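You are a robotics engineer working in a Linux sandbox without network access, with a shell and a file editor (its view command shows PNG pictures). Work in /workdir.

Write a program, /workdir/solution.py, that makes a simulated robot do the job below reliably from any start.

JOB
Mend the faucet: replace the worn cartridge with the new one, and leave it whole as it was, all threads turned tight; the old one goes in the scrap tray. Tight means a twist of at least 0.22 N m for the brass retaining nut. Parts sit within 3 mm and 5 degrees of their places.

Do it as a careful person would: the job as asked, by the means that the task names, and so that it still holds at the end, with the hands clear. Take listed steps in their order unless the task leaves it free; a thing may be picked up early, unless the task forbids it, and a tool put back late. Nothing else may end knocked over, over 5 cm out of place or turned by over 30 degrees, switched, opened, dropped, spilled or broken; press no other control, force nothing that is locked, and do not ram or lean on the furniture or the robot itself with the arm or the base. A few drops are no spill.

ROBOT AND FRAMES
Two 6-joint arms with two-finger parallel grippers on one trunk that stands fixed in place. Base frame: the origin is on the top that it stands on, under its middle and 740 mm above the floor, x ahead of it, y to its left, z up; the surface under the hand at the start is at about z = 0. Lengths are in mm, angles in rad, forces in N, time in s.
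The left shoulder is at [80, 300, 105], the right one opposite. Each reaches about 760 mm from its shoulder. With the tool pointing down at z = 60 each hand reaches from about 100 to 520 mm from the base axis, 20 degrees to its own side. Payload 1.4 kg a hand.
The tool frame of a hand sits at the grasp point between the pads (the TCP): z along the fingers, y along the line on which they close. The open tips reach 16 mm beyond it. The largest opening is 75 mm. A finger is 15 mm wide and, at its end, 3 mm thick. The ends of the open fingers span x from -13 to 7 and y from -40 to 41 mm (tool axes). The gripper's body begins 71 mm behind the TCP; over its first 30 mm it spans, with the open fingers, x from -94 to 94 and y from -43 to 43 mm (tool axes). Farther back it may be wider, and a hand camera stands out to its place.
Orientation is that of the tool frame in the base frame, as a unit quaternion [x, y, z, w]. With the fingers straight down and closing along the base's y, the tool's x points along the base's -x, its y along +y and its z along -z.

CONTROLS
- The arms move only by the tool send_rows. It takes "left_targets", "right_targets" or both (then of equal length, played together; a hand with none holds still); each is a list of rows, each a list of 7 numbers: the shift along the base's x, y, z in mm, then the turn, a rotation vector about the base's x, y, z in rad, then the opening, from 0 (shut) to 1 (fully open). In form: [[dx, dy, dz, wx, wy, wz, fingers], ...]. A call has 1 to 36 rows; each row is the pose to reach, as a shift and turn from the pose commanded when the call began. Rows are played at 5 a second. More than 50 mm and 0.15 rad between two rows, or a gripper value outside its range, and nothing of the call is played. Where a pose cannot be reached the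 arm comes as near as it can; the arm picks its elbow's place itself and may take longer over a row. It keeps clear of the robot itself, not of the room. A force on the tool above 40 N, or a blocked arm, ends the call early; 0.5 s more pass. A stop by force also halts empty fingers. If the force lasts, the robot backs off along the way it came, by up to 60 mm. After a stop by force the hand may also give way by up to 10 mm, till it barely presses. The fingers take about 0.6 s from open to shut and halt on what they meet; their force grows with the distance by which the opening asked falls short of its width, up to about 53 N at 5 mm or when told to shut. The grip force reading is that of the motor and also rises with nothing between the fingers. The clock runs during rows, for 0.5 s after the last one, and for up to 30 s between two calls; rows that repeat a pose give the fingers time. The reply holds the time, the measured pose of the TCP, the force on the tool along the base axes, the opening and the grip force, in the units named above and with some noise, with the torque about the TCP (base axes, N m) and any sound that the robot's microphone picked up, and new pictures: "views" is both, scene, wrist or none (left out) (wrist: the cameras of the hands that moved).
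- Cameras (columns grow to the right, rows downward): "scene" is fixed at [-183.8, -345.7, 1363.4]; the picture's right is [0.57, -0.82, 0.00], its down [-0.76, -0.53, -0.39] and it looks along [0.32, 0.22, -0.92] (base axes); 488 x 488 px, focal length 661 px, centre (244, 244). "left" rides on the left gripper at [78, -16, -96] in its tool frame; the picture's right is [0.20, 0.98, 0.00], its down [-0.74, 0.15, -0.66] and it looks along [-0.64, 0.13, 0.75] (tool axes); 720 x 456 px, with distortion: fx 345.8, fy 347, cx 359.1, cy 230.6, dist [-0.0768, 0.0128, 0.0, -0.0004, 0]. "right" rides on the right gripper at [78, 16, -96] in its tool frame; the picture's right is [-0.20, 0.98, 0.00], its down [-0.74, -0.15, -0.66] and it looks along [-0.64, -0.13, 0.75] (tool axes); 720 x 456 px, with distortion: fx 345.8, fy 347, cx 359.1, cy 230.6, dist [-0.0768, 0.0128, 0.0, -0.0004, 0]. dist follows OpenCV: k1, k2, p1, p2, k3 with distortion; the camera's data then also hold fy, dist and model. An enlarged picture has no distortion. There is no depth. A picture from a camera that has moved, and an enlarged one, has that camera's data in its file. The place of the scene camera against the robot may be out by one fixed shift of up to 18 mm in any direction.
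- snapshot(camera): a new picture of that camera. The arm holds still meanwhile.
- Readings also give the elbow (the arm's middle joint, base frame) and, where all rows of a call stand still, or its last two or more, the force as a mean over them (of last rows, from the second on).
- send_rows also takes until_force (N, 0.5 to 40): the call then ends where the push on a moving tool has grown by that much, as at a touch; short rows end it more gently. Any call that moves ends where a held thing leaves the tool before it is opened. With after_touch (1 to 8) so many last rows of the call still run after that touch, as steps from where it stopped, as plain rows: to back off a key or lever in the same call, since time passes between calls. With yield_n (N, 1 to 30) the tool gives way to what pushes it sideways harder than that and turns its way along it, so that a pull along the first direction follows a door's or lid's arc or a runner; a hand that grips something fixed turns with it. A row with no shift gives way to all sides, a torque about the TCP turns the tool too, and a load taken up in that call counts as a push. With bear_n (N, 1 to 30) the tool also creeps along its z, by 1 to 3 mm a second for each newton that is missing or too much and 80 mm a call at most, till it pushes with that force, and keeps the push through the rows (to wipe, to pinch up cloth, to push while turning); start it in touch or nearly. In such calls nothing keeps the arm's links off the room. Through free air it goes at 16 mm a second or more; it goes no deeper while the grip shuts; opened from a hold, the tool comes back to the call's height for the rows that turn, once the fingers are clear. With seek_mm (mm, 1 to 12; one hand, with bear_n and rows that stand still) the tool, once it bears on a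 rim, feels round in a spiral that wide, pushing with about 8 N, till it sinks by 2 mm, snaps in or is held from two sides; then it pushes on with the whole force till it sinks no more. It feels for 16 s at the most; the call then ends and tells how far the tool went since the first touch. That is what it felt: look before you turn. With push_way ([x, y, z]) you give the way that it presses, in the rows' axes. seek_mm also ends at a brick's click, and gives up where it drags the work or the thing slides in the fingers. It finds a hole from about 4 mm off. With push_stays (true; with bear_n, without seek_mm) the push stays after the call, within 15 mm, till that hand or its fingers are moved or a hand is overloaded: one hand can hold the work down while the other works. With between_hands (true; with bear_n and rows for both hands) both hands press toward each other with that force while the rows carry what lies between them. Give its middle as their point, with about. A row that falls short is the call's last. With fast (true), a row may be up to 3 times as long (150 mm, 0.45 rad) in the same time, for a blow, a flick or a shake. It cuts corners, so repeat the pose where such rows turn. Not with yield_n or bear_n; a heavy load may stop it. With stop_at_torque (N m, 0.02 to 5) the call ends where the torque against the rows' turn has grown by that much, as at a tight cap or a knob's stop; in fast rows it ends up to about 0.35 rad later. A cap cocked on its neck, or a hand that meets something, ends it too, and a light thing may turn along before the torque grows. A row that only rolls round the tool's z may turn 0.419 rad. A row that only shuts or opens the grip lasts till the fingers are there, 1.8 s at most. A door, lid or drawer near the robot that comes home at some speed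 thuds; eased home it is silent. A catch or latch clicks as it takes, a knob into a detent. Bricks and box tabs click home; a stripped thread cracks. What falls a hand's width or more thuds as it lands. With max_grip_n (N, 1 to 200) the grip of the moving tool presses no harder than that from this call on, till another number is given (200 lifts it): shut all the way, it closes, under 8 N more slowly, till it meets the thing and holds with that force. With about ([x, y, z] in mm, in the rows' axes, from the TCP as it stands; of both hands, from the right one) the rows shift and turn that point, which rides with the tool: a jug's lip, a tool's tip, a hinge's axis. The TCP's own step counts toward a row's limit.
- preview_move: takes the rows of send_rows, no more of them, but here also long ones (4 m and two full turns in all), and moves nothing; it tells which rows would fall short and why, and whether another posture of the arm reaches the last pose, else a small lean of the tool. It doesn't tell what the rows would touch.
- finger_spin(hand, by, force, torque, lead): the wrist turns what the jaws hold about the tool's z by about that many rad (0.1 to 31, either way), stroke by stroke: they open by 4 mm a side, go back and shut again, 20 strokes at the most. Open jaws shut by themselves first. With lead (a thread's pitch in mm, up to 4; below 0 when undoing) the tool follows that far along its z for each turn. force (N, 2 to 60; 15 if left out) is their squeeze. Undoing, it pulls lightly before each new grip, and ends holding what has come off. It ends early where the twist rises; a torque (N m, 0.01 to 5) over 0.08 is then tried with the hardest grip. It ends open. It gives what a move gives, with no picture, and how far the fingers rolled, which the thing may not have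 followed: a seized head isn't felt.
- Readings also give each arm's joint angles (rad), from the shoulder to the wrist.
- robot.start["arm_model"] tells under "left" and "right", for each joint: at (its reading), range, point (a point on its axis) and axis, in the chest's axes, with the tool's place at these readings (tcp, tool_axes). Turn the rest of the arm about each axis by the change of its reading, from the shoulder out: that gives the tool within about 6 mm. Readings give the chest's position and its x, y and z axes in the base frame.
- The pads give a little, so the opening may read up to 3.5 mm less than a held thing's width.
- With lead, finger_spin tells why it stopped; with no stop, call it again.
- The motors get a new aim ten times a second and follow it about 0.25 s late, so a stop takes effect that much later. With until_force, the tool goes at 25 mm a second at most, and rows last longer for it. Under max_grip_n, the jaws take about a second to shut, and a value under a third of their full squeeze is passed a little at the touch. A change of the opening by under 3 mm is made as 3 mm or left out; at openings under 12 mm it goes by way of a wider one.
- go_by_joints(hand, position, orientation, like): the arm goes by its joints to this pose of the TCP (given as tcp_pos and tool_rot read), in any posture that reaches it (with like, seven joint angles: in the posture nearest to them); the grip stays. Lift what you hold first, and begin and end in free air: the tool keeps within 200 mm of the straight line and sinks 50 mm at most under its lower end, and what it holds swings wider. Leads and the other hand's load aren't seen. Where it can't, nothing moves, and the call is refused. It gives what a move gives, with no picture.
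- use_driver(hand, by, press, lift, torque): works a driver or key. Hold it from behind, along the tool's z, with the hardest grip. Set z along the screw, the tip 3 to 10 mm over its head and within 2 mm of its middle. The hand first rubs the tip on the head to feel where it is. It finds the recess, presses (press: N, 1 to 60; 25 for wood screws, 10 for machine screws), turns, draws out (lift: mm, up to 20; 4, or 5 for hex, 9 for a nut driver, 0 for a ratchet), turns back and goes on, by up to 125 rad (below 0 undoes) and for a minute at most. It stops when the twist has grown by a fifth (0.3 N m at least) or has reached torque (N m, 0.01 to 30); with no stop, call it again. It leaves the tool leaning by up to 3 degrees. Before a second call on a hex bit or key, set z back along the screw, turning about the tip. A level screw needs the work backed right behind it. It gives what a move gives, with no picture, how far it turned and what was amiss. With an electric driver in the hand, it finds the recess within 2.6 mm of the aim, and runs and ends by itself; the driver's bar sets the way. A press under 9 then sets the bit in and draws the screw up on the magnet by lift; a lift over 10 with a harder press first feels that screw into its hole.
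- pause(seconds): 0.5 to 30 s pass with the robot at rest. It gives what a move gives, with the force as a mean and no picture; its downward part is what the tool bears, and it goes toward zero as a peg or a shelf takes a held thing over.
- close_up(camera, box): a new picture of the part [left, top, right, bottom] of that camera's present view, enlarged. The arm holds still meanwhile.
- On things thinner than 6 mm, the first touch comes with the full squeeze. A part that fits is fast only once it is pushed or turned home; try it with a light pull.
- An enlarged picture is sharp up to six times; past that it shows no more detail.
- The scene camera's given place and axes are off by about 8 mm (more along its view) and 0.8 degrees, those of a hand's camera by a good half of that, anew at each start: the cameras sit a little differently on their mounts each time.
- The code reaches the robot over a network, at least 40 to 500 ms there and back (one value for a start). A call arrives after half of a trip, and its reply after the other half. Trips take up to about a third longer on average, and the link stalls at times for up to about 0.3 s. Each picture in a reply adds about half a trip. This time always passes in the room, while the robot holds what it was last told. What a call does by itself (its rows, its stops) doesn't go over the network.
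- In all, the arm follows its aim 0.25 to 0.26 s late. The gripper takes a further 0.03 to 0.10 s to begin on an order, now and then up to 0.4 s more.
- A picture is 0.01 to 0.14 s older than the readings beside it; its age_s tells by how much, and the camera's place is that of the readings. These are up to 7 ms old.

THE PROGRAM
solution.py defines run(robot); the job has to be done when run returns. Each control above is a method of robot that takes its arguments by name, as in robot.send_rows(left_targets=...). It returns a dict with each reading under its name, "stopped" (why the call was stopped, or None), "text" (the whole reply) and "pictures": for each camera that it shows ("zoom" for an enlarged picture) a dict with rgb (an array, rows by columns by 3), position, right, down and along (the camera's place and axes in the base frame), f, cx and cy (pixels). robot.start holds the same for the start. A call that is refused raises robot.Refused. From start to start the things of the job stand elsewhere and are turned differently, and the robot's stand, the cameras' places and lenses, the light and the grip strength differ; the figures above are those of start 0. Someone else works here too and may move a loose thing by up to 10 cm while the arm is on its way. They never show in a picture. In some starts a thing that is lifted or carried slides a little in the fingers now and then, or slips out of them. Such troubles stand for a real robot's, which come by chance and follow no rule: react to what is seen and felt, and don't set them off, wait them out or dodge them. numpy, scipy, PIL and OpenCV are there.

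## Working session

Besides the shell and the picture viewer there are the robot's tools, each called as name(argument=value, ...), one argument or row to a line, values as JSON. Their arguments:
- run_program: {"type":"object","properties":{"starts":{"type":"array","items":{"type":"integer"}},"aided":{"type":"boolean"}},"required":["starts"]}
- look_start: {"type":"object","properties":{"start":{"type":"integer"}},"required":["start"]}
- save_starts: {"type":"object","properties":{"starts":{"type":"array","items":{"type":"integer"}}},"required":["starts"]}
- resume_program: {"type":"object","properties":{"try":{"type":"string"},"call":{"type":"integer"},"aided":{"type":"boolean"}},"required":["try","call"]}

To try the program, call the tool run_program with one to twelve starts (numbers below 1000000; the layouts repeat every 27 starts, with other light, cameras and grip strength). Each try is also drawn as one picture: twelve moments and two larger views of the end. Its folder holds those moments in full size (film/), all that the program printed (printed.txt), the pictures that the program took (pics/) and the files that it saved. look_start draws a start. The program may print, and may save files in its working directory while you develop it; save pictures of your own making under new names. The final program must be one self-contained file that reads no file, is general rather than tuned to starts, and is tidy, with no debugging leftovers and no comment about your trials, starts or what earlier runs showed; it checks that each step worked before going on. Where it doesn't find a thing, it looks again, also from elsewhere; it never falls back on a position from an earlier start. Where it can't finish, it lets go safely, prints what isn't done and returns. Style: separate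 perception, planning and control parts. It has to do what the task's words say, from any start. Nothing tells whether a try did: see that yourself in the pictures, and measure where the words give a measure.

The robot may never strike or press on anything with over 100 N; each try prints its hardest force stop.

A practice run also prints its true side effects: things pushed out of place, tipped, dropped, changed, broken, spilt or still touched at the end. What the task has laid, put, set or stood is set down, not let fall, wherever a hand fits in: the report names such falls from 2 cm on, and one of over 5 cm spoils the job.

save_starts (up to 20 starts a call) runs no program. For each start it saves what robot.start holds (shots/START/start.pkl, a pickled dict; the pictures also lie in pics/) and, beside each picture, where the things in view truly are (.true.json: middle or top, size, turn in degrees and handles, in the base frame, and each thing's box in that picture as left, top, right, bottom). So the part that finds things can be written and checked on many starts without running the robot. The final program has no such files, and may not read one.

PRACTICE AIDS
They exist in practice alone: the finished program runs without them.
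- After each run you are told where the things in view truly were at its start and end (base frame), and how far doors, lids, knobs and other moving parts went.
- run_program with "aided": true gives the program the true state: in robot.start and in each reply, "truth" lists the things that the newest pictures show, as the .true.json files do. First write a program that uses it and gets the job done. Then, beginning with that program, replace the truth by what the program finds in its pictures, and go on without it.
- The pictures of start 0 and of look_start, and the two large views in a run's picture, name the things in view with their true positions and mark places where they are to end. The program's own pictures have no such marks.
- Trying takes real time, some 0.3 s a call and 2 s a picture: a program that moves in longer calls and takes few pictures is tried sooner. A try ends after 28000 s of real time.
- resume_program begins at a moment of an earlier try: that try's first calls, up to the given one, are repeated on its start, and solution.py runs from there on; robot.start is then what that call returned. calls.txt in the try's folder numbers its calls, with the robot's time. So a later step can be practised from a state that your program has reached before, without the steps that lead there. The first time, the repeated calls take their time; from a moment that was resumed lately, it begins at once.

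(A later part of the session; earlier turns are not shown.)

run_program(
  starts=[29,31,33,35,37,38,39,40,43,47,57,61],
  aided=true,
)

```text
start 29: the program ran to its end; ended at 1517 s after 1021 calls; force stops 0; side effects: none; picture: runs/033_start29/film.png
truly, at the start (base frame, mm): old kitchen faucet middle [212.0, 82.0, 64.0], turned -63.0 degrees; new cartridge middle [361.0, -193.0, 38.0], turned -11.0 degrees; chrome dome middle [209.0, -1.0, 129.0], turned -63.0 degrees; faucet lever middle [179.0, -16.0, 155.0], turned -63.0 degrees; scrap tray middle [267.0, 437.0, 15.0], turned -55.0 degrees; leaflet middle [550.0, 123.0, 133.0], turned -91.0 degrees; spare part board middle [265.0, -149.0, 8.0], turned -76.0 degrees; work light cord middle [819.0, -286.0, 52.0]
truly, at the end (base frame, mm): old kitchen faucet middle [212.0, 82.0, 64.0], turned -63.0 degrees; new cartridge middle [208.0, -1.0, 120.0], turned -75.0 degrees; brass retaining nut middle [360.0, 175.0, 11.0], turned -121.0 degrees; chrome dome middle [311.0, 260.0, 14.0], turned -2.0 degrees; faucet lever middle [335.0, -64.0, 9.0], turned -106.0 degrees; worn cartridge middle [267.0, 428.0, 42.0], turned 34.0 degrees; faucet scrap top [267.0, 437.0, 4.0], turned -55.0 degrees; scrap tray middle [267.0, 437.0, 15.0], turned -55.0 degrees; spare part board middle [265.0, -149.0, 8.0], turned -76.0 degrees; leaflet middle [550.0, 123.0, 133.0], turned -91.0 degrees
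6/10 troubles 9 tests 2 t=1517 real 5812

start 31: the program ran to its end; ended at 996 s after 506 calls; force stops 0; side effects: none; picture: runs/033_start31/film.png
truly, at the start (base frame, mm): old kitchen faucet middle [219.0, -30.0, 64.0], turned -73.0 degrees; new cartridge middle [367.0, -324.0, 18.0], turned 73.0 degrees; chrome dome middle [202.0, -111.0, 129.0], turned -73.0 degrees; faucet lever middle [170.0, -121.0, 155.0], turned -73.0 degrees; faucet scrap top [288.0, 294.0, 4.0], turned -98.0 degrees; scrap tray middle [288.0, 294.0, 15.0], turned -98.0 degrees; spare part board middle [267.0, -270.0, 8.0], turned -101.0 degrees; leaflet middle [550.0, -20.0, 133.0], turned -91.0 degrees; work light cord middle [819.0, -436.0, 52.0]
truly, at the end (base frame, mm): old kitchen faucet middle [219.0, -30.0, 64.0], turned -73.0 degrees; chrome dome middle [202.0, -111.0, 129.0], turned -76.0 degrees; faucet lever middle [170.0, -121.0, 155.0], turned -73.0 degrees; worn cartridge middle [284.0, 286.0, 42.0], turned -25.0 degrees; faucet scrap top [288.0, 294.0, 4.0], turned -98.0 degrees; scrap tray middle [288.0, 294.0, 15.0], turned -98.0 degrees; spare part board middle [267.0, -270.0, 8.0], turned -101.0 degrees
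10/10 troubles 2 tests 0 t=996 real 3676

start 33: the program ran to its end; ended at 1807 s after 970 calls; force stops 0; side effects: none; picture: runs/033_start33/film.png
truly, at the start (base frame, mm): old kitchen faucet middle [223.0, -13.0, 64.0], turned -115.0 degrees; new cartridge middle [266.0, -473.0, 17.0], turned 12.0 degrees; chrome dome middle [156.0, -62.0, 129.0], turned -115.0 degrees; faucet lever middle [126.0, -47.0, 155.0], turned -115.0 degrees; faucet scrap top [251.0, 237.0, 4.0], turned -64.0 degrees; leaflet middle [497.0, -223.0, 133.0], turned -92.0 degrees; scrap tray middle [251.0, 237.0, 15.0], turned -64.0 degrees; spare part board middle [263.0, -369.0, 8.0], turned -78.0 degrees
truly, at the end (base frame, mm): old kitchen faucet middle [223.0, -13.0, 64.0], turned -115.0 degrees; new cartridge middle [157.0, -63.0, 120.0], turned 20.0 degrees; brass retaining nut middle [302.0, -241.0, 11.0], turned 106.0 degrees; chrome dome middle [180.0, -516.0, 14.0], turned 120.0 degrees; faucet lever middle [365.0, -480.0, 9.0], turned -97.0 degrees; worn cartridge middle [245.0, 232.0, 42.0], turned -34.0 degrees; faucet scrap top [251.0, 237.0, 4.0], turned -64.0 degrees; spare part board middle [262.0, -369.0, 8.0], turned -78.0 degrees; scrap tray middle [251.0, 237.0, 15.0], turned -64.0 degrees; leaflet middle [497.0, -223.0, 133.0], turned -92.0 degrees
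6/10 troubles 10 tests 2 t=1806 real 6592

start 35: the program ran to its end; ended at 1025 s after 469 calls; force stops 0; side effects: none; picture: runs/033_start35/film.png
truly, at the start (base frame, mm): old kitchen faucet middle [280.0, 68.0, 64.0], turned -128.0 degrees; new cartridge middle [273.0, -197.0, 38.0], turned -149.0 degrees; chrome dome middle [204.0, 36.0, 129.0], turned -128.0 degrees; faucet lever middle [178.0, 57.0, 155.0], turned -128.0 degrees; faucet scrap top [316.0, 354.0, 4.0], turned -104.0 degrees; spare part board middle [349.0, -323.0, 8.0], turned -80.0 degrees; scrap tray middle [316.0, 354.0, 15.0], turned -104.0 degrees; leaflet middle [554.0, -19.0, 133.0], turned -89.0 degrees; work light cord middle [819.0, -386.0, 52.0]
truly, at the end (base frame, mm): old kitchen faucet middle [280.0, 68.0, 64.0], turned -128.0 degrees; new cartridge middle [273.0, -197.0, 38.0], turned -149.0 degrees; brass retaining nut middle [546.0, 528.0, 19.0], turned 51.0 degrees; chrome dome middle [329.0, 487.0, 14.0], turned -30.0 degrees; faucet lever middle [225.0, 453.0, 9.0], turned -1.0 degrees; worn cartridge middle [204.0, 36.0, 117.0], turned -128.0 degrees; faucet scrap top [316.0, 354.0, 4.0], turned -104.0 degrees; scrap tray middle [316.0, 354.0, 15.0], turned -104.0 degrees; spare part board middle [349.0, -323.0, 8.0], turned -80.0 degrees
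3/10 troubles 7 tests 1 t=1024 real 3016

start 37: the program ran to its end; ended at 1047 s after 596 calls; force stops 0; side effects: none; picture: runs/033_start37/film.png
truly, at the start (base frame, mm): old kitchen faucet middle [279.0, -68.0, 64.0], turned -46.0 degrees; new cartridge middle [365.0, -317.0, 17.0], turned -78.0 degrees; chrome dome middle [300.0, -148.0, 129.0], turned -46.0 degrees; faucet lever middle [276.0, -171.0, 155.0], turned -46.0 degrees; faucet scrap top [340.0, 228.0, 4.0], turned -105.0 degrees; scrap tray middle [340.0, 228.0, 15.0], turned -105.0 degrees; spare part board middle [260.0, -312.0, 8.0], turned -88.0 degrees; leaflet middle [547.0, 48.0, 133.0], turned -92.0 degrees; work light cord middle [819.0, -386.0, 52.0]
truly, at the end (base frame, mm): old kitchen faucet middle [279.0, -68.0, 64.0], turned -46.0 degrees; chrome dome middle [300.0, -148.0, 129.0], turned 89.0 degrees; faucet lever middle [276.0, -171.0, 155.0], turned -46.0 degrees; worn cartridge middle [346.0, 218.0, 42.0], turned 4.0 degrees; faucet scrap top [340.0, 228.0, 4.0], turned -105.0 degrees; spare part board middle [259.0, -312.0, 8.0], turned -88.0 degrees; scrap tray middle [340.0, 228.0, 15.0], turned -105.0 degrees
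10/10 troubles 3 tests 2 t=1047 real 4227

start 38: the program ran to its end; ended at 1620 s after 708 calls; force stops 0; side effects: faucet worn was dropped, not set down; picture: runs/033_start38/film.png
truly, at the start (base frame, mm): old kitchen faucet middle [265.0, 19.0, 64.0], turned -71.0 degrees; new cartridge middle [421.0, -185.0, 18.0], turned -56.0 degrees; chrome dome middle [251.0, -63.0, 129.0], turned -71.0 degrees; faucet lever middle [220.0, -74.0, 155.0], turned -71.0 degrees; faucet scrap top [333.0, 438.0, 4.0], turned -58.0 degrees; spare part board middle [327.0, -225.0, 8.0], turned -84.0 degrees; scrap tray middle [333.0, 438.0, 15.0], turned -58.0 degrees; leaflet middle [554.0, 164.0, 133.0], turned -89.0 degrees; work light cord middle [819.0, -286.0, 52.0]
truly, at the end (base frame, mm): old kitchen faucet middle [265.0, 19.0, 64.0], turned -71.0 degrees; chrome dome middle [251.0, -63.0, 129.0], turned -71.0 degrees; faucet lever middle [220.0, -74.0, 155.0], turned -71.0 degrees; worn cartridge middle [338.0, 425.0, 42.0], turned -12.0 degrees; faucet scrap top [335.0, 435.0, 4.0], turned -58.0 degrees; scrap tray middle [335.0, 435.0, 15.0], turned -58.0 degrees; spare part board middle [327.0, -225.0, 8.0], turned -84.0 degrees; leaflet middle [554.0, 164.0, 133.0], turned -89.0 degrees
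10/10 troubles 3 tests 2 t=1620 real 5464

start 39: the program ran to its end; ended at 1024 s after 512 calls; force stops 0; side effects: none; picture: runs/033_start39/film.png
truly, at the start (base frame, mm): old kitchen faucet middle [245.0, 38.0, 64.0], turned -72.0 degrees; new cartridge middle [385.0, -207.0, 38.0], turned 110.0 degrees; chrome dome middle [229.0, -44.0, 129.0], turned -72.0 degrees; faucet lever middle [198.0, -54.0, 155.0], turned -72.0 degrees; faucet scrap top [277.0, 324.0, 4.0], turned -81.0 degrees; scrap tray middle [277.0, 324.0, 15.0], turned -81.0 degrees; spare part board middle [282.0, -188.0, 8.0], turned -112.0 degrees; leaflet middle [552.0, 70.0, 133.0], turned -89.0 degrees; work light cord middle [819.0, -336.0, 52.0]
truly, at the end (base frame, mm): old kitchen faucet middle [245.0, 38.0, 64.0], turned -72.0 degrees; chrome dome middle [229.0, -44.0, 129.0], turned -75.0 degrees; faucet lever middle [198.0, -54.0, 155.0], turned -71.0 degrees; worn cartridge middle [271.0, 320.0, 42.0], turned -6.0 degrees; faucet scrap top [277.0, 324.0, 4.0], turned -81.0 degrees; scrap tray middle [277.0, 324.0, 15.0], turned -81.0 degrees; spare part board middle [282.0, -188.0, 8.0], turned -112.0 degrees
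10/10 troubles 2 tests 2 t=1024 real 4061

start 40: the program ran to its end; ended at 847 s after 449 calls; force stops 0; side effects: none; picture: runs/033_start40/film.png
truly, at the start (base frame, mm): old kitchen faucet middle [230.0, -99.0, 64.0], turned -105.0 degrees; new cartridge middle [334.0, -361.0, 38.0], turned -154.0 degrees; chrome dome middle [172.0, -158.0, 129.0], turned -105.0 degrees; faucet lever middle [140.0, -150.0, 155.0], turned -105.0 degrees; faucet scrap top [372.0, 187.0, 4.0], turned -103.0 degrees; scrap tray middle [372.0, 187.0, 15.0], turned -103.0 degrees; leaflet middle [545.0, -157.0, 133.0], turned -90.0 degrees; spare part board middle [325.0, -475.0, 8.0], turned -56.0 degrees
truly, at the end (base frame, mm): old kitchen faucet middle [230.0, -99.0, 64.0], turned -105.0 degrees; chrome dome middle [172.0, -158.0, 129.0], turned -105.0 degrees; faucet lever middle [140.0, -150.0, 155.0], turned -105.0 degrees; worn cartridge middle [368.0, 181.0, 42.0], turned -57.0 degrees; faucet scrap top [372.0, 187.0, 4.0], turned -103.0 degrees; spare part board middle [325.0, -475.0, 8.0], turned -56.0 degrees; scrap tray middle [372.0, 187.0, 15.0], turned -103.0 degrees; leaflet middle [545.0, -157.0, 133.0], turned -90.0 degrees
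10/10 troubles 0 tests 0 t=847 real 3220

start 43: the program ran to its end; ended at 809 s after 460 calls; force stops 0; side effects: none; picture: runs/033_start43/film.png
truly, at the start (base frame, mm): old kitchen faucet middle [217.0, 37.0, 64.0], turned -94.0 degrees; new cartridge middle [264.0, -145.0, 38.0], turned 135.0 degrees; chrome dome middle [172.0, -33.0, 129.0], turned -94.0 degrees; faucet lever middle [138.0, -30.0, 155.0], turned -94.0 degrees; faucet scrap top [314.0, 350.0, 4.0], turned -102.0 degrees; spare part board middle [342.0, -240.0, 8.0], turned -89.0 degrees; scrap tray middle [314.0, 350.0, 15.0], turned -102.0 degrees; leaflet middle [550.0, 52.0, 133.0], turned -92.0 degrees; work light cord middle [819.0, -336.0, 52.0]
truly, at the end (base frame, mm): old kitchen faucet middle [217.0, 37.0, 64.0], turned -94.0 degrees; chrome dome middle [172.0, -33.0, 129.0], turned -95.0 degrees; faucet lever middle [138.0, -30.0, 155.0], turned -94.0 degrees; worn cartridge middle [312.0, 340.0, 42.0], turned -11.0 degrees; faucet scrap top [314.0, 350.0, 4.0], turned -102.0 degrees; scrap tray middle [314.0, 350.0, 15.0], turned -102.0 degrees; spare part board middle [342.0, -240.0, 8.0], turned -89.0 degrees
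10/10 troubles 1 tests 0 t=809 real 3046

start 47: the program ran to its end; ended at 994 s after 586 calls; force stops 0; side effects: none; picture: runs/033_start47/film.png
truly, at the start (base frame, mm): old kitchen faucet middle [231.0, -10.0, 64.0], turned -65.0 degrees; new cartridge middle [310.0, -289.0, 17.0], turned 180.0 degrees; chrome dome middle [226.0, -93.0, 129.0], turned -65.0 degrees; faucet lever middle [195.0, -107.0, 155.0], turned -65.0 degrees; faucet scrap top [319.0, 285.0, 4.0], turned -98.0 degrees; scrap tray middle [319.0, 285.0, 15.0], turned -98.0 degrees; spare part board middle [334.0, -398.0, 8.0], turned -93.0 degrees; leaflet middle [542.0, 15.0, 133.0], turned -86.0 degrees; work light cord middle [819.0, -436.0, 52.0]
truly, at the end (base frame, mm): old kitchen faucet middle [231.0, -10.0, 64.0], turned -65.0 degrees; chrome dome middle [226.0, -93.0, 129.0], turned 163.0 degrees; faucet lever middle [195.0, -107.0, 155.0], turned -65.0 degrees; worn cartridge middle [317.0, 278.0, 42.0], turned -12.0 degrees; faucet scrap top [319.0, 285.0, 4.0], turned -98.0 degrees; spare part board middle [334.0, -398.0, 8.0], turned -93.0 degrees; scrap tray middle [319.0, 285.0, 15.0], turned -98.0 degrees
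10/10 troubles 4 tests 2 t=994 real 3706

start 57: the program ran to its end; ended at 906 s after 469 calls; force stops 0; side effects: none; picture: runs/033_start57/film.png
truly, at the start (base frame, mm): old kitchen faucet middle [302.0, -64.0, 64.0], turned -113.0 degrees; new cartridge middle [387.0, -229.0, 17.0], turned -4.0 degrees; chrome dome middle [237.0, -115.0, 129.0], turned -113.0 degrees; faucet lever middle [206.0, -102.0, 155.0], turned -113.0 degrees; faucet scrap top [339.0, 250.0, 4.0], turned -81.0 degrees; scrap tray middle [339.0, 250.0, 15.0], turned -81.0 degrees; spare part board middle [326.0, -325.0, 8.0], turned -110.0 degrees; leaflet middle [551.0, -83.0, 133.0], turned -90.0 degrees; work light cord middle [819.0, -436.0, 52.0]
truly, at the end (base frame, mm): old kitchen faucet middle [302.0, -64.0, 64.0], turned -113.0 degrees; chrome dome middle [236.0, -115.0, 129.0], turned 129.0 degrees; faucet lever middle [206.0, -102.0, 155.0], turned -113.0 degrees; worn cartridge middle [335.0, 244.0, 42.0], turned -49.0 degrees; faucet scrap top [339.0, 250.0, 4.0], turned -81.0 degrees; spare part board middle [326.0, -325.0, 8.0], turned -110.0 degrees; scrap tray middle [339.0, 250.0, 15.0], turned -81.0 degrees; leaflet middle [551.0, -83.0, 133.0], turned -90.0 degrees
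10/10 troubles 2 tests 2 t=906 real 3512

start 61: the program ran to its end; ended at 1108 s after 581 calls; force stops 0; side effects: none; picture: runs/033_start61/film.png
truly, at the start (base frame, mm): old kitchen faucet middle [251.0, -109.0, 64.0], turned -87.0 degrees; new cartridge middle [363.0, -450.0, 17.0], turned 20.0 degrees; chrome dome middle [214.0, -183.0, 129.0], turned -87.0 degrees; faucet lever middle [181.0, -184.0, 155.0], turned -87.0 degrees; faucet scrap top [287.0, 254.0, 4.0], turned -77.0 degrees; scrap tray middle [287.0, 254.0, 15.0], turned -77.0 degrees; spare part board middle [280.0, -361.0, 8.0], turned -63.0 degrees; leaflet middle [545.0, 7.0, 133.0], turned -94.0 degrees; work light cord middle [819.0, -386.0, 52.0]
truly, at the end (base frame, mm): old kitchen faucet middle [251.0, -109.0, 64.0], turned -87.0 degrees; chrome dome middle [214.0, -183.0, 129.0], turned -90.0 degrees; faucet lever middle [181.0, -184.0, 155.0], turned -87.0 degrees; worn cartridge middle [283.0, 244.0, 42.0], turned -60.0 degrees; faucet scrap top [287.0, 254.0, 4.0], turned -77.0 degrees; spare part board middle [280.0, -361.0, 8.0], turned -63.0 degrees; scrap tray middle [287.0, 254.0, 15.0], turned -77.0 degrees
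10/10 troubles 2 tests 2 t=1108 real 4447
```

```bash
cd /workdir && ls runs | grep 033 && cat dev/lg.sh && for s in 29 33; do echo "== $s"; grep -a -n "Trouble\|Stopped\|TESTDROP\|identify\|ROUGH\|leant\|STEP" runs/033_start$s/log.txt | cut -c1-220 | head -60; done
```

```text
033_start29
033_start31
033_start33
033_start35
033_start37
033_start38
033_start39
033_start40
033_start43
033_start47
033_start57
033_start61
#!/bin/bash
# run first last [width]
awk -v a=$2 -v b=$3 '$1>=a && $1<=b' runs/$1/log.txt | grep -av "${5:-  fit }" | sed 's/  */ /g; s/; the commanded pose is now the measured one//' | cut -c1-${4:-150}
== 29
43:65 t=126     identify [61, 64] [362 -187 18] 0.78 [361 -198 51] tilt 8 T [361.0, -193.0, 38.0] yaw -11.0 tilt 10 z [-4.0, 80.0]
120:157 t=291   TESTDROP nut  [352 183 60]
121:159 t=294 Trouble: a part was let slip.
127:169 t=315     identify [165, 168] [346 191 18] 0.82 [354 182 17] tilt 0 T [355.0, 176.0, 11.0] yaw -122.0 tilt 0 z [0.0, 22.0]
170:206 t=372   TESTDROP new cartridge  [208 3 189]
171:208 t=375 Trouble: a part was let slip.
178:217 t=395     identify [213, 216] [207 1 119] 0.61 [210 2 133] tilt 4 T [210.0, -2.0, 120.0] yaw 61.0 tilt 4 z [79.0, 161.0]
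203:243 t=452     identify [238, 242] [208 5 120] 0.63 [210 6 135] tilt 5 T [210.0, -2.0, 120.0] yaw 61.0 tilt 4 z [79.0, 161.0]
369:379 t=643 Trouble: the nut does not go onto the faucet.
385:398 t=675     identify [394, 397] [346 188 18] 0.82 [357 182 16] tilt 0 T [358.0, 175.0, 11.0] yaw -121.0 tilt 0 z [0.0, 22.0]
486:471 t=770 Trouble: the nut does not go onto the faucet.
502:490 t=803     identify [486, 489] [346 188 18] 0.83 [358 181 16] tilt 0 T [360.0, 175.0, 11.0] yaw -121.0 tilt 0 z [0.0, 22.0]
608:567 t=905 Trouble: the nut does not go onto the faucet.
624:586 t=937     identify [582, 585] [346 188 18] 0.82 [357 181 16] tilt 0 T [359.0, 175.0, 11.0] yaw -121.0 tilt 0 z [0.0, 22.0]
746:675 t=1050 Trouble: the nut does not go onto the faucet.
762:694 t=1082     identify [690, 693] [342 188 18] 0.83 [356 183 16] tilt 0 T [358.0, 176.0, 11.0] yaw -121.0 tilt 0 z [0.0, 22.0]
903:797 t=1213 Trouble: the nut does not go onto the faucet.
919:816 t=1246     identify [812, 815] [342 188 18] 0.83 [356 182 16] tilt 0 T [358.0, 176.0, 11.0] yaw -121.0 tilt 0 z [0.0, 22.0]
1033:899 t=1354 Trouble: the nut does not go onto the faucet.
1049:918 t=1386     identify [914, 917] [346 188 18] 0.83 [357 182 16] tilt 0 T [359.0, 175.0, 11.0] yaw -121.0 tilt 0 z [0.0, 22.0]
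1171:1007 t=1500 Trouble: the nut does not go onto the faucet.
1172:1007 t=1500 Stopped: the nut does not go onto the faucet. Not done: screw the nut on tight, put the dome on, put the lever on, see the worn cartridge in the tray.
== 33
39:61 t=132     identify [57, 60] [256 -468 18] 0.72 [265 -490 19] tilt 88 T [266.0, -473.0, 17.0] yaw 12.0 tilt 90 z [-5.0, 40.0]
95:113 t=244 Trouble: a part slipped from the fingers.
101:125 t=270     identify [121, 124] [216 -491 18] 0.76 [189 -472 4] tilt 176 T [224.0, -479.0, 11.0] yaw -121.0 tilt 179 z [-1.0, 24.0]
130:154 t=347   TESTDROP lever  [263 371 89]
131:156 t=350 Trouble: a part was let slip.
137:166 t=368     identify [162, 165] [296 404 18] 0.77 [297 399 3] tilt 178 T [303.0, 425.0, 11.0] yaw -36.0 tilt 179 z [-1.0, 24.0]
165:194 t=434   TESTDROP lever  [329 -471 212]
167:196 t=437 Trouble: a part was let slip.
173:206 t=459     identify [202, 205] [324 -483 18] 0.41 [345 -476 -8] tilt 79 T [365.0, -480.0, 9.0] yaw -97.0 tilt 10 z [-12.0, 29.0]
176:212 t=501     identify [208, 211] [381 -495 18] 0.74 [395 -494 20] tilt 9 T [365.0, -480.0, 9.0] yaw -97.0 tilt 10 z [-12.0, 29.0]
456:469 t=969 Trouble: the nut does not go onto the faucet.
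459:470 t=972 Trouble: a part slipped from the fingers.
465:482 t=993     identify [478, 481] [344 -241 18] 0.84 [357 -232 11] tilt 3 T [353.0, -222.0, 11.0] yaw 131.0 tilt 0 z [0.0, 22.0]
594:576 t=1140 Trouble: the nut does not go onto the faucet.
610:595 t=1177     identify [591, 594] [295 -259 18] 0.83 [303 -253 13] tilt 3 T [299.0, -241.0, 11.0] yaw 106.0 tilt 0 z [0.0, 22.0]
732:684 t=1323 Trouble: the nut does not go onto the faucet.
748:703 t=1359     identify [699, 702] [295 -260 18] 0.84 [304 -252 13] tilt 3 T [301.0, -240.0, 11.0] yaw 106.0 tilt 0 z [0.0, 22.0]
761:714 t=1388 Trouble: a part slipped from the fingers.
767:726 t=1411     identify [722, 725] [298 -150 18] 0.80 [311 -148 17] tilt 2 T [305.0, -141.0, 11.0] yaw 128.0 tilt 0 z [0.0, 22.0]
909:830 t=1578 Trouble: the nut does not go onto the faucet.
925:849 t=1615     identify [845, 848] [291 -260 18] 0.84 [307 -249 13] tilt 1 T [300.0, -240.0, 11.0] yaw 105.0 tilt 0 z [0.0, 22.0]
1071:956 t=1786 Trouble: the nut does not go onto the faucet.
1072:956 t=1786 Stopped: the nut does not go onto the faucet. Not done: screw the nut on tight, put the dome on, put the lever on, see the worn cartridge in the tray.
```

```bash
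cd /workdir && wc -l src/*.py dev/dbg.py && cat src/h_job.py
```

```text
   123 src/a_geo.py
   298 src/b_core.py
    59 src/c_models.py
   199 src/d_find.py
   267 src/d_world.py
    86 src/e_chain.py
   317 src/f_plan.py
   193 src/g_arm.py
   544 src/h_job.py
   127 dev/dbg.py
  2213 total


# ----------------------------------------------------------------------------
# Handling parts
# ----------------------------------------------------------------------------

class Handler:
    """Takes, carries, fits and turns parts with one arm, checking each move by sight and feel."""

    HOVER = 50      # mm short of a grip from where the hand looks first

    def __init__(self, arm, world):
        self.arm, self.world = arm, world
        self.source = None      # where the held part was picked up

    def look_at(self, part):
        return self.world.see(part, self.arm.look(part.middle))

    def expect(self, part):
        """Look at a part that is in no hand. If it is not where it was thought to be, it counts as lost."""
        if part.carrier is self.world.faucet and part.lift:
            part.seat(self.world.faucet, *self.gauge(part))
        elif not self.look_at(part):
            self.world.lose(part)
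            raise Trouble(f"the {part.name} is not where it was")

    def meet_faucet(self):
        """Look at the faucet from several sides, to learn where the hand truly is."""
        seen = 0
        for roll in (0, 1.3, -1.3):
            top = place(raised(self.world.faucet.steady, 222))
            facing = self.arm.chain.outward(top) + roll
            pose = self.arm.chain.within_reach(hand_pose(top - 15 * heading(facing), facing))
            if self.arm.chain.margin(pose) > 0 and clearance(pose, obstacles_for(self.world)) > 25:
                self.arm.travel(pose)
                seen += self.world.see_faucet(self.arm.look(), rough=True)
        if not seen:
            self.world.faucet.lost = True
            raise Trouble("the faucet is not to be seen from close by")

    def suspects(self, part):
        """Points where a lost part may be. The arm goes on from station to station as they are asked for."""
        arm, world = self.arm, self.world
        top = part.bulk_at(raised(world.faucet.pose, 12))
        if world.is_on_faucet(part.bulk):
            yield top
        for station in sorted(arm.stations, key=lambda each: np.linalg.norm(each.middle - part.bulk)):
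            arm.travel(station.tool)
            yield from world.suspects(part, arm.look(), station)[:4]
        yield top

    def inspect(self, part, point):
        """Look at a point from two sides for a lost part: (pose, share of outline found)."""
        arm, world, sights = self.arm, self.world, []
        for pose in viewpoints(world, arm.chain, place(arm.camera.mount), point, arm.stations):
            arm.travel(pose)
            sights.append(arm.look(point, 75))
            if world.is_on_faucet(point):
                world.see_faucet(sights[-1])
        return world.identify(part, sights, point) if sights else (None, 0.0)

    def search(self, part):
        """Look for a lost part all round the arm: (pose, share of outline found)."""
        fits, inspected = [(None, 0.0)], []
        self.arm.open_to(75)
        for point in self.suspects(part):
            if all(np.linalg.norm(point - each) > 22 for each in inspected):
                inspected.append(point)
                fits.append(self.inspect(part, point))
                if fits[-1][1] >= World.CLEAR:
                    break
        return best_of(fits)

    def look_for_tray(self):
        """Find the tray anew. Returns how far it is from where it was."""
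        before = self.world.tray
        tray = None if before is None else find_tray([self.arm.overview(place(before))])
        tray = find_tray(self.arm.scan()) if tray is None else tray
        if tray is None:
            raise Trouble("the scrap tray is not to be seen")
        self.world.tray = tray
        return place(tray) - place(tray if before is None else before)

    def reach_for(self, part, tool, back=Z):
        """Bring the open fingers round a part, against the direction `back`.
        `tool()` gives their pose from the part as it is seen."""
        arm = self.arm
        arm.follow([shift(back * gap) @ tool() for gap in np.linspace(self.HOVER, 0, 7)[[0, 0, 1, 2, 3, 4, 5, 6]]])
        self.look_at(part)
        for tolerance in (1.3, 1.8, 2.5, 4):
            if np.linalg.norm(arm.miss(tool())) < tolerance:
                return
            arm.settle(tool())
        raise Trouble(f"the fingers do not get to the {part.name}")

    def grasp(self, part, grip, back=Z):
        self.reach_for(part, lambda: part.pose @ grip.tool, back)
        if not self.arm.shut(grip.width, grip.leeway):
            raise Trouble(f"the fingers missed the {part.name}")

    def hold(self, part):
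        """Note that the part now goes with the hand."""
        part.put(self.arm, part.pose)
        self.arm.pivot = place(part.local @ inverse(part.rest))

    def pick(self, part, grip):
        """Pick a part up. Returns False, having done nothing, if a look shows that this needs a new plan."""
        before = part.middle
        part.tried.append(part.pose @ grip.tool)
        self.arm.open_to(finger_room(part, grip, obstacles_for(self.world, part))[0])
        self.arm.travel(raised(part.pose @ grip.tool, self.HOVER))
        self.expect(part)
        cost = taking_strain(self.world, self.arm.chain, part, grip, SLACKS[-1] + 2)
        if np.linalg.norm(part.middle - before) > 25 or np.isinf(cost):
            return False
        try:
            self.grasp(part, grip)
        except Trouble:
            part.put(None, part.pose)
            raise
        part.tried.clear()
        self.lift_off(part)
        return True

    def lift_off(self, part):
        """Draw a gripped part straight up, harder while it sticks."""
        arm, start, before = self.arm, self.arm.pose, (part.carrier, part.local)
        lift = part.gates[0] - part.lift if part.carrier is self.world.faucet else 40
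        self.source = part.pose
        self.hold(part)
        for pull in (0, 8, 16, 24, 32):
            with suppress(Stopped):
                arm.slide(raised(start, lift + 4), push=pull)
            if arm.pose[2, 3] - start[2, 3] > lift - 5:
                return
        part.carrier, part.local = before
        raise Trouble(f"the {part.name} does not come off")

    def take_over(self, part, giver):
        """Take a part that has fallen over from the other hand, by its top."""
        arm, leaver, self.source = self.arm, self.arm, None
        if not (way := plan_hand_over(self.world, part, inverse(part.local), giver.arm.chain)):
            raise Trouble(f"the {part.name} cannot be handed over")
        pose, grip = way
        giver.arm.travel(pose @ inverse(part.local) @ shift(-90 * Z))
        giver.look_at(part)
        giver.arm.slide(pose @ inverse(part.local), step=15)
        arm.open_to(grip.width + PLAY)
        try:
            arm.travel(part.pose @ grip.tool @ shift(-90 * Z))
            arm.slide(part.pose @ grip.tool @ shift(-self.HOVER * Z), step=12)
            if not self.look_at(part):
                raise Trouble(f"the {part.name} is not to be seen in the other hand")
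            self.grasp(part, grip, back=part.pose[:3, 2])
            self.hold(part)
            leaver = giver.arm
        finally:
            leaver.back_off()
            leaver.retire()

    def set_down(self, part, goal):
        """Lower the held part till it is felt to stand, and let go of it."""
        arm = self.arm
        arm.travel(raised(goal @ inverse(part.local), 35))
        self.look_at(part)
        tool = goal @ inverse(part.local)
        for lift in range(5, -30, -6):
            arm.slide(raised(tool, lift), step=6 if lift > 0 else 3)
            if arm.pose[2, 3] - tool[2, 3] - lift > 3:
                break
        else:
            raise Trouble(f"the {part.name} finds nothing to stand on")
        part.put(self.world.table, shift(-arm.miss(tool)) @ goal)
        part.dropped = False
        arm.release(arm.opening + PLAY)
        arm.slide(raised(arm.pose, self.HOVER), step=12)
        self.expect(part)

    def park(self, part):
        """Set the held part down on bare table, or else back where it came from."""
        obstacles = obstacles_for(self.world, part)
        goals = free_places(self.world, self.arm.chain, part, part.rest)
        costs = [strain(self.arm.chain, goal @ inverse(part.local), obstacles) + 0.001 * rank
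                 for rank, goal in enumerate(goals)]
        if np.isfinite(min(costs, default=np.inf)):
            self.set_down(part, goals[np.argmin(costs)])
        elif self.source is not None:
            self.set_down(part, self.source)
        else:
            raise Trouble(f"there is no room for the {part.name}")

    def line_up(self, part, yaw, lift, tolerance, nudge):
        """Bring the held part over its seat. Returns the tool's pose with the part right in the seat."""
        arm, world = self.arm, self.world
        for tries_left in range(4, -1, -1):
            top = carry(world.faucet.pose, Z * 120)
            sight = arm.look((top + part.middle) / 2, 40 + np.linalg.norm(top - part.middle) / 2)
            if not (world.see_faucet(sight) and world.see(part, sight)):
                raise Trouble(f"the {part.name} is not to be seen over the faucet")
            seated = shift(nudge) @ world.faucet.pose @ turn(Z * yaw) @ inverse(part.local)
            wanted = arm.chain.within_reach(raised(seated, lift), arm.pivot)
            miss = np.linalg.norm(arm.miss(wanted)[:2])
            askew = gaps_between(arm.pose, wanted)[1]
            if (miss < tolerance and askew < 0.03) or not tries_left:
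                return seated
            if miss > 6 or askew > 0.08:
                arm.slide(wanted)
            arm.settle(wanted)

    def fit(self, part, yaw):
        """Lower the held part onto the faucet as far as it goes by itself. Returns its lift and yaw there."""
        arm, faucet = self.arm, self.world.faucet
        arm.travel(raised(faucet.pose @ turn(Z * yaw) @ inverse(part.local), part.gates[0] + 8))
        arm.heard, stage, lifts = "", 0, [*part.gates, part.landing - 1.5]
        nudges = [size * heading(facing_of(arm.pose) + angle * DEG)
                  for size, angle in ((0, 0), (0, 0), (1.3, 0), (1.3, 180), (1.3, 90), (1.3, 270))]
        while nudges:
            last = stage == len(part.gates) - 1
            seated = self.line_up(part, yaw, lifts[stage], 0.7 if last else 1.5, nudges[0])
            arm.slide(raised(seated, lifts[stage + 1]), step=4)
            local = inverse(faucet.pose) @ part.pose
            if local[2, 3] > lifts[stage + 1] + 5:
                nudges.pop(0)
                arm.slide(raised(seated, lifts[stage]))
            elif last:
                return local[2, 3], yaw_of(local)
            else:
                stage += 1
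        raise Trouble(f"the {part.name} does not go onto the faucet")

    def leave_on_faucet(self, part, lift=0.0, yaw=0.0):
        part.seat(self.world.faucet, lift, yaw)
        self.arm.release(part.width + PLAY)

    def press_home(self, part):
        arm = self.arm
        for push in (12, 20, 28, 36, 46):
            if "snap" in arm.heard:
                break
            with suppress(Stopped):
                arm.follow([arm.pose] * 2, -push, stride=10)
        if "snap" not in arm.heard:
            raise Trouble(f"the {part.name} does not snap home")

    def gauge(self, part):
        """Measure how a part sits on the faucet."""
        sight = self.arm.look(part.middle, 45)
        if not self.world.see_faucet(sight):
            self.world.faucet.lost = True
            raise Trouble("the faucet is not where it was")
        return self.world.gauge(part, sight)

    def stand_by(self, part):
        """Put the open fingers round a part on the faucet. Returns the facings that they can turn between."""
        arm, faucet = self.arm, self.world.faucet
        ends = turning_range(arm.chain, part, obstacles_for(self.world, part))
        arm.open_to(part.width + 18)
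        arm.travel(raised(turning_pose(part, np.mean(ends)), self.HOVER))
        part.seat(faucet, *self.gauge(part))
        self.reach_for(part, lambda: turning_pose(part, np.mean(ends)))
        return ends

    def swing(self, part, facing, step=0.35, **options):
        """Turn the hand about the part's axis till it faces this way."""
        outward = self.arm.chain.outward(part.middle)
        start = outward + wrap(facing_of(self.arm.pose) - outward)
        facings = np.linspace(start, facing, int(abs(facing - start) / step) + 2)[1:]
        self.arm.follow([turning_pose(part, each) for each in facings], fast=step > 0.14, **options)

    def stroke(self, part, first, last, pitch=0.0, **options):
        """Grip a part on the faucet as near facing `first` as it allows, and turn it to facing `last`.
        Returns whether a rise of the twist ended that early. The fingers stay shut."""
        arm, faucet, sense = self.arm, self.world.faucet, np.sign(last - first)
        first += sense * np.min(sense * (yaw_of(part.pose) + part.facings - first) % (2 * np.pi))
        self.swing(part, first)
        if not arm.shut(part.width):
            raise Trouble(f"the fingers missed the {part.name}")
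        before = facing_of(arm.pose)
        try:
            self.swing(part, last, **options)
            return False
        except Stopped:
            return True
        finally:
            angle = (last - first) / 2 + wrap(facing_of(arm.pose) - before - (last - first) / 2)
            part.seat(faucet, max(part.lift + pitch * angle / (2 * np.pi), 0), yaw_of(part.local) + angle)

    def is_loose(self, part):
        """Whether the gripped part follows a light pull."""
        start = self.arm.pose
        self.arm.slide(raised(start, 10), step=4)
        rise = self.arm.pose[2, 3] - start[2, 3]
        if rise > 6:
            part.seat(self.world.faucet, part.lift + rise, yaw_of(part.local))
        return rise > 6

    def wind(self, step, twist):
        """Turn on in small steps till the part resists with this twist. Returns whether it did."""
        arm = self.arm
        for _ in range(12):
            if not arm.roll(step):
                break
            if -np.sign(step) * arm.twist >= twist:
                return True
        return False

    def let_go(self):
        """Put down whatever is held and open the fingers. Such a part is to be looked for afresh."""
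        for part in self.world.parts:
            if part.carrier is self.arm:
                part.dropped = not self.arm.held_width
                if self.arm.held_width:
                    self.park(part)
                self.world.lose(part)
        if not self.arm.fingers:
            self.arm.release(self.arm.opening + PLAY)


# ============================================================================
# The job
# ============================================================================

class Job:
    """The steps of the repair. Each can be begun again from whatever state a mishap leaves."""

    PITCH = 1.5     # mm that the nut moves in a turn
    TIGHT = 0.6     # N m, well above what is asked for
    MOST_STROKES = 32
    MOST_MOVES = 8
    MOST_TRIES = 7

    def __init__(self, robot):
        self.arms = [Arm(robot, "right"), Arm(robot, "left")]
        self.world = World([arm.chain for arm in self.arms])
        self.hands = [Handler(arm, self.world) for arm in self.arms]

    def hands_near(self, point):
        return sorted(self.hands, key=lambda hand: np.linalg.norm(hand.arm.chain.base - point))

    def hand_at(self, point):
        """The handler of the arm nearest to the point, once the other arm is out of its way."""
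        hand, other = self.hands_near(point)
        other.arm.retire()
        return hand

    def survey(self):
        sights = []
        for arm in sorted(self.arms, key=lambda each: each.retired):
            sights += arm.scan()
            arm.retire()
        self.world.spot_faucet(sights)
        for arm in self.arms[::-1]:
            self.hand_at(arm.chain.base).meet_faucet()
        self.world.map_table(sights)

    def find(self, part):
        """Search for a part if it is lost. Returns whether its place is known."""
        fits = []
        for hand in self.hands_near(part.middle):
            if not part.carrier:
                fits.append(self.hand_at(hand.arm.chain.base).search(part))
                pose, share = best_of(fits)
                if share >= (World.CLEAR if len(fits) < len(self.hands) else World.SURE):
                    self.world.found(part, pose)
        return part.carrier is not None

    def require(self, part):
        if not self.find(part):
            raise Trouble(f"the {part.name} is not to be found")

    def advance(self, part, goals=()):
        """Make one move with a part. If that leaves it in a hand on the way to one of the goals,
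        returns the hand and the goal's number."""
        move = plan_move(self.world, part, goals)
        hand, other = self.hands_near(move.chain.base)
        other.arm.retire()
        if not hand.pick(part, move.grip):
            return None
        for number, goal in enumerate(goals):
            if goal is move.goal:
                return hand, number
        if move.goal is None:
            other.take_over(part, hand)
            other.park(part)
        else:
            hand.set_down(part, move.goal)
        return None

    def fetch(self, part, goals):
        """Get a part into a hand that can bring it to one of the goals: (hand, number of the goal)."""
        self.require(part)
        for _ in range(self.MOST_MOVES):
            if held := self.advance(part, goals):
                return held
        raise Trouble(f"the {part.name} cannot be brought to its place")

    def put_aside(self, part):
        """See to it that a part stands upright, off the faucet."""
        self.require(part)
        for _ in range(self.MOST_MOVES):
            if tilt_of(part.pose) < 0.5 and not self.world.is_on_faucet(part.bulk):
                return
            self.advance(part)
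        raise Trouble(f"the {part.name} cannot be put aside")

    def put_on(self, part, yaws):
        """Fetch a part and lower it onto the faucet: (the hand that still holds it, its lift, its yaw)."""
        hand, number = self.fetch(part, turns_of(self.world.faucet.pose, yaws))
        return hand, *hand.fit(part, yaws[number])

    def lay_on(self, part):
        """See to it that a part sits on the faucet, however it is turned. Returns the hand to turn it with."""
        self.require(part)
        if part.carrier is not self.world.faucet:
            hand, lift, yaw = self.put_on(part, ALL_ROUND)
            hand.leave_on_faucet(part, lift, yaw)
        return self.hand_at(part.middle)

    def unscrew_nut(self):
        nut = self.world.nut
        self.require(nut)
        if nut.carrier is not self.world.faucet:
            return self.put_aside(nut)
        hand = self.hand_at(nut.middle)
        low, high = hand.stand_by(nut)
        for _ in range(self.MOST_STROKES):
            careful = dict(step=0.13, stop_at_torque=0.35) if nut.lift > nut.landing - 2 else {}
            caught = hand.stroke(nut, low, high, self.PITCH, **careful)
            if (caught or nut.lift > nut.landing - 1) and hand.is_loose(nut):
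                hand.lift_off(nut)
                return hand.park(nut)
            hand.arm.release(nut.width + 18)
        raise Trouble("the nut does not come loose")

    def take_out_worn_cartridge(self):
        """Should it get lost on its way, or fall into the tray, the repair goes on and it is seen to at the end."""
        if self.find(self.world.worn) and not self.world.is_in_tray(self.world.worn.bulk):
            self.scrap_worn_cartridge()

    def scrap_worn_cartridge(self):
        world, worn = self.world, self.world.worn
        if world.tray is None:
            self.hand_at(self.arms[1].chain.base).look_for_tray()
        goals = turns_of(raised(world.tray, 4) @ worn.rest, ALL_ROUND)
        hand, number = self.fetch(worn, goals)
        goal = goals[number]
        for _ in range(3):
            way = hand.look_for_tray()
            goal = shift(way) @ goal
            if np.linalg.norm(way) < 35:
                break
        hand.set_down(worn, goal)

    def check_tray(self):
        world, worn = self.world, self.world.worn
        self.require(worn)
        if worn.dropped or not world.is_in_tray(worn.bulk):
            self.scrap_worn_cartridge()
        hand = self.hand_at(place(world.tray))
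        hand.look_for_tray()
        hand.expect(worn)
        if not world.is_in_tray(worn.bulk):
            raise Trouble("the worn cartridge is not in the tray")

    def put_in_new_cartridge(self):
        """Lower the cartridge in, and turn it under a light push till its pins drop into their holes."""
        new = self.world.new
        hand = self.lay_on(new)
        low, high = hand.stand_by(new)
        for _ in range(6):
            hand.stroke(new, low, high, step=0.1, push=-5, stop_at_torque=0.2)
            new.seat(self.world.faucet, hand.gauge(new)[0], yaw_of(new.local))
            if new.lift < 2:
                hand.wind(0.02, 0.2)
                hand.arm.relax()
                hand.arm.roll(-4 * DEG)
                return hand.leave_on_faucet(new)
            hand.arm.release(new.width + 18)
        raise Trouble("the new cartridge does not drop into its seat")

    def screw_nut_on(self):
        nut = self.world.nut
        hand = self.lay_on(nut)
        low, high = hand.stand_by(nut)
        for _ in range(self.MOST_STROKES):
            caught = hand.stroke(nut, high, low, self.PITCH, step=0.13, push=-3, stop_at_torque=0.3)
            tight = caught and hand.wind(-0.03, self.TIGHT)
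            hand.arm.release(nut.width + 18)
            if tight:
                nut.seat(self.world.faucet, *hand.gauge(nut))
                if nut.lift > 2:
                    raise Trouble("the nut is tight before it is home")
                return
        raise Trouble("the nut does not get tight")

    def snap_on(self, part):
        hand = self.put_on(part, [0.0])[0]
        hand.press_home(part)
        hand.leave_on_faucet(part)
        hand.arm.slide(raised(hand.arm.pose, 30), step=12)
        lift, yaw = hand.gauge(part)
        if lift > 2.5 or abs(yaw) > 4 * DEG:
            raise Trouble(f"the {part.name} does not sit right")

    def attempt(self, step):
        for tries_left in reversed(range(self.MOST_TRIES)):
            try:
                for hand in self.hands:
                    hand.let_go()
                if self.world.faucet.lost:
                    self.survey()
                return step()
            except Trouble as trouble:
                print(f"Trouble: {trouble}.")
                if not tries_left:
                    raise

    def steps(self):
        world = self.world
        return [("stand the new cartridge up", lambda: self.put_aside(world.new)),
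                ("take the lever off", lambda: self.put_aside(world.lever)),
                ("take the dome off", lambda: self.put_aside(world.dome)),
                ("unscrew the nut", self.unscrew_nut),
                ("take the worn cartridge out", self.take_out_worn_cartridge),
                ("put the new cartridge in", self.put_in_new_cartridge),
                ("screw the nut on tight", self.screw_nut_on),
                ("put the dome on", lambda: self.snap_on(world.dome)),
                ("put the lever on", lambda: self.snap_on(world.lever)),
                ("see the worn cartridge in the tray", self.check_tray)]


def run(robot):
    job = Job(robot)
    steps = job.steps()
    try:
        while steps:
            job.attempt(steps[0][1])
            print(f"Done: {steps.pop(0)[0]}.")
    except (Trouble, robot.Refused) as trouble:
        print(f"Stopped: {trouble}. Not done: {', '.join(name for name, _ in steps)}.")
    for hand in sorted(job.hands, key=lambda each: each.arm.retired):
        for action in (hand.let_go, hand.arm.retire):
            with suppress(Trouble, robot.Refused):
                action()
```

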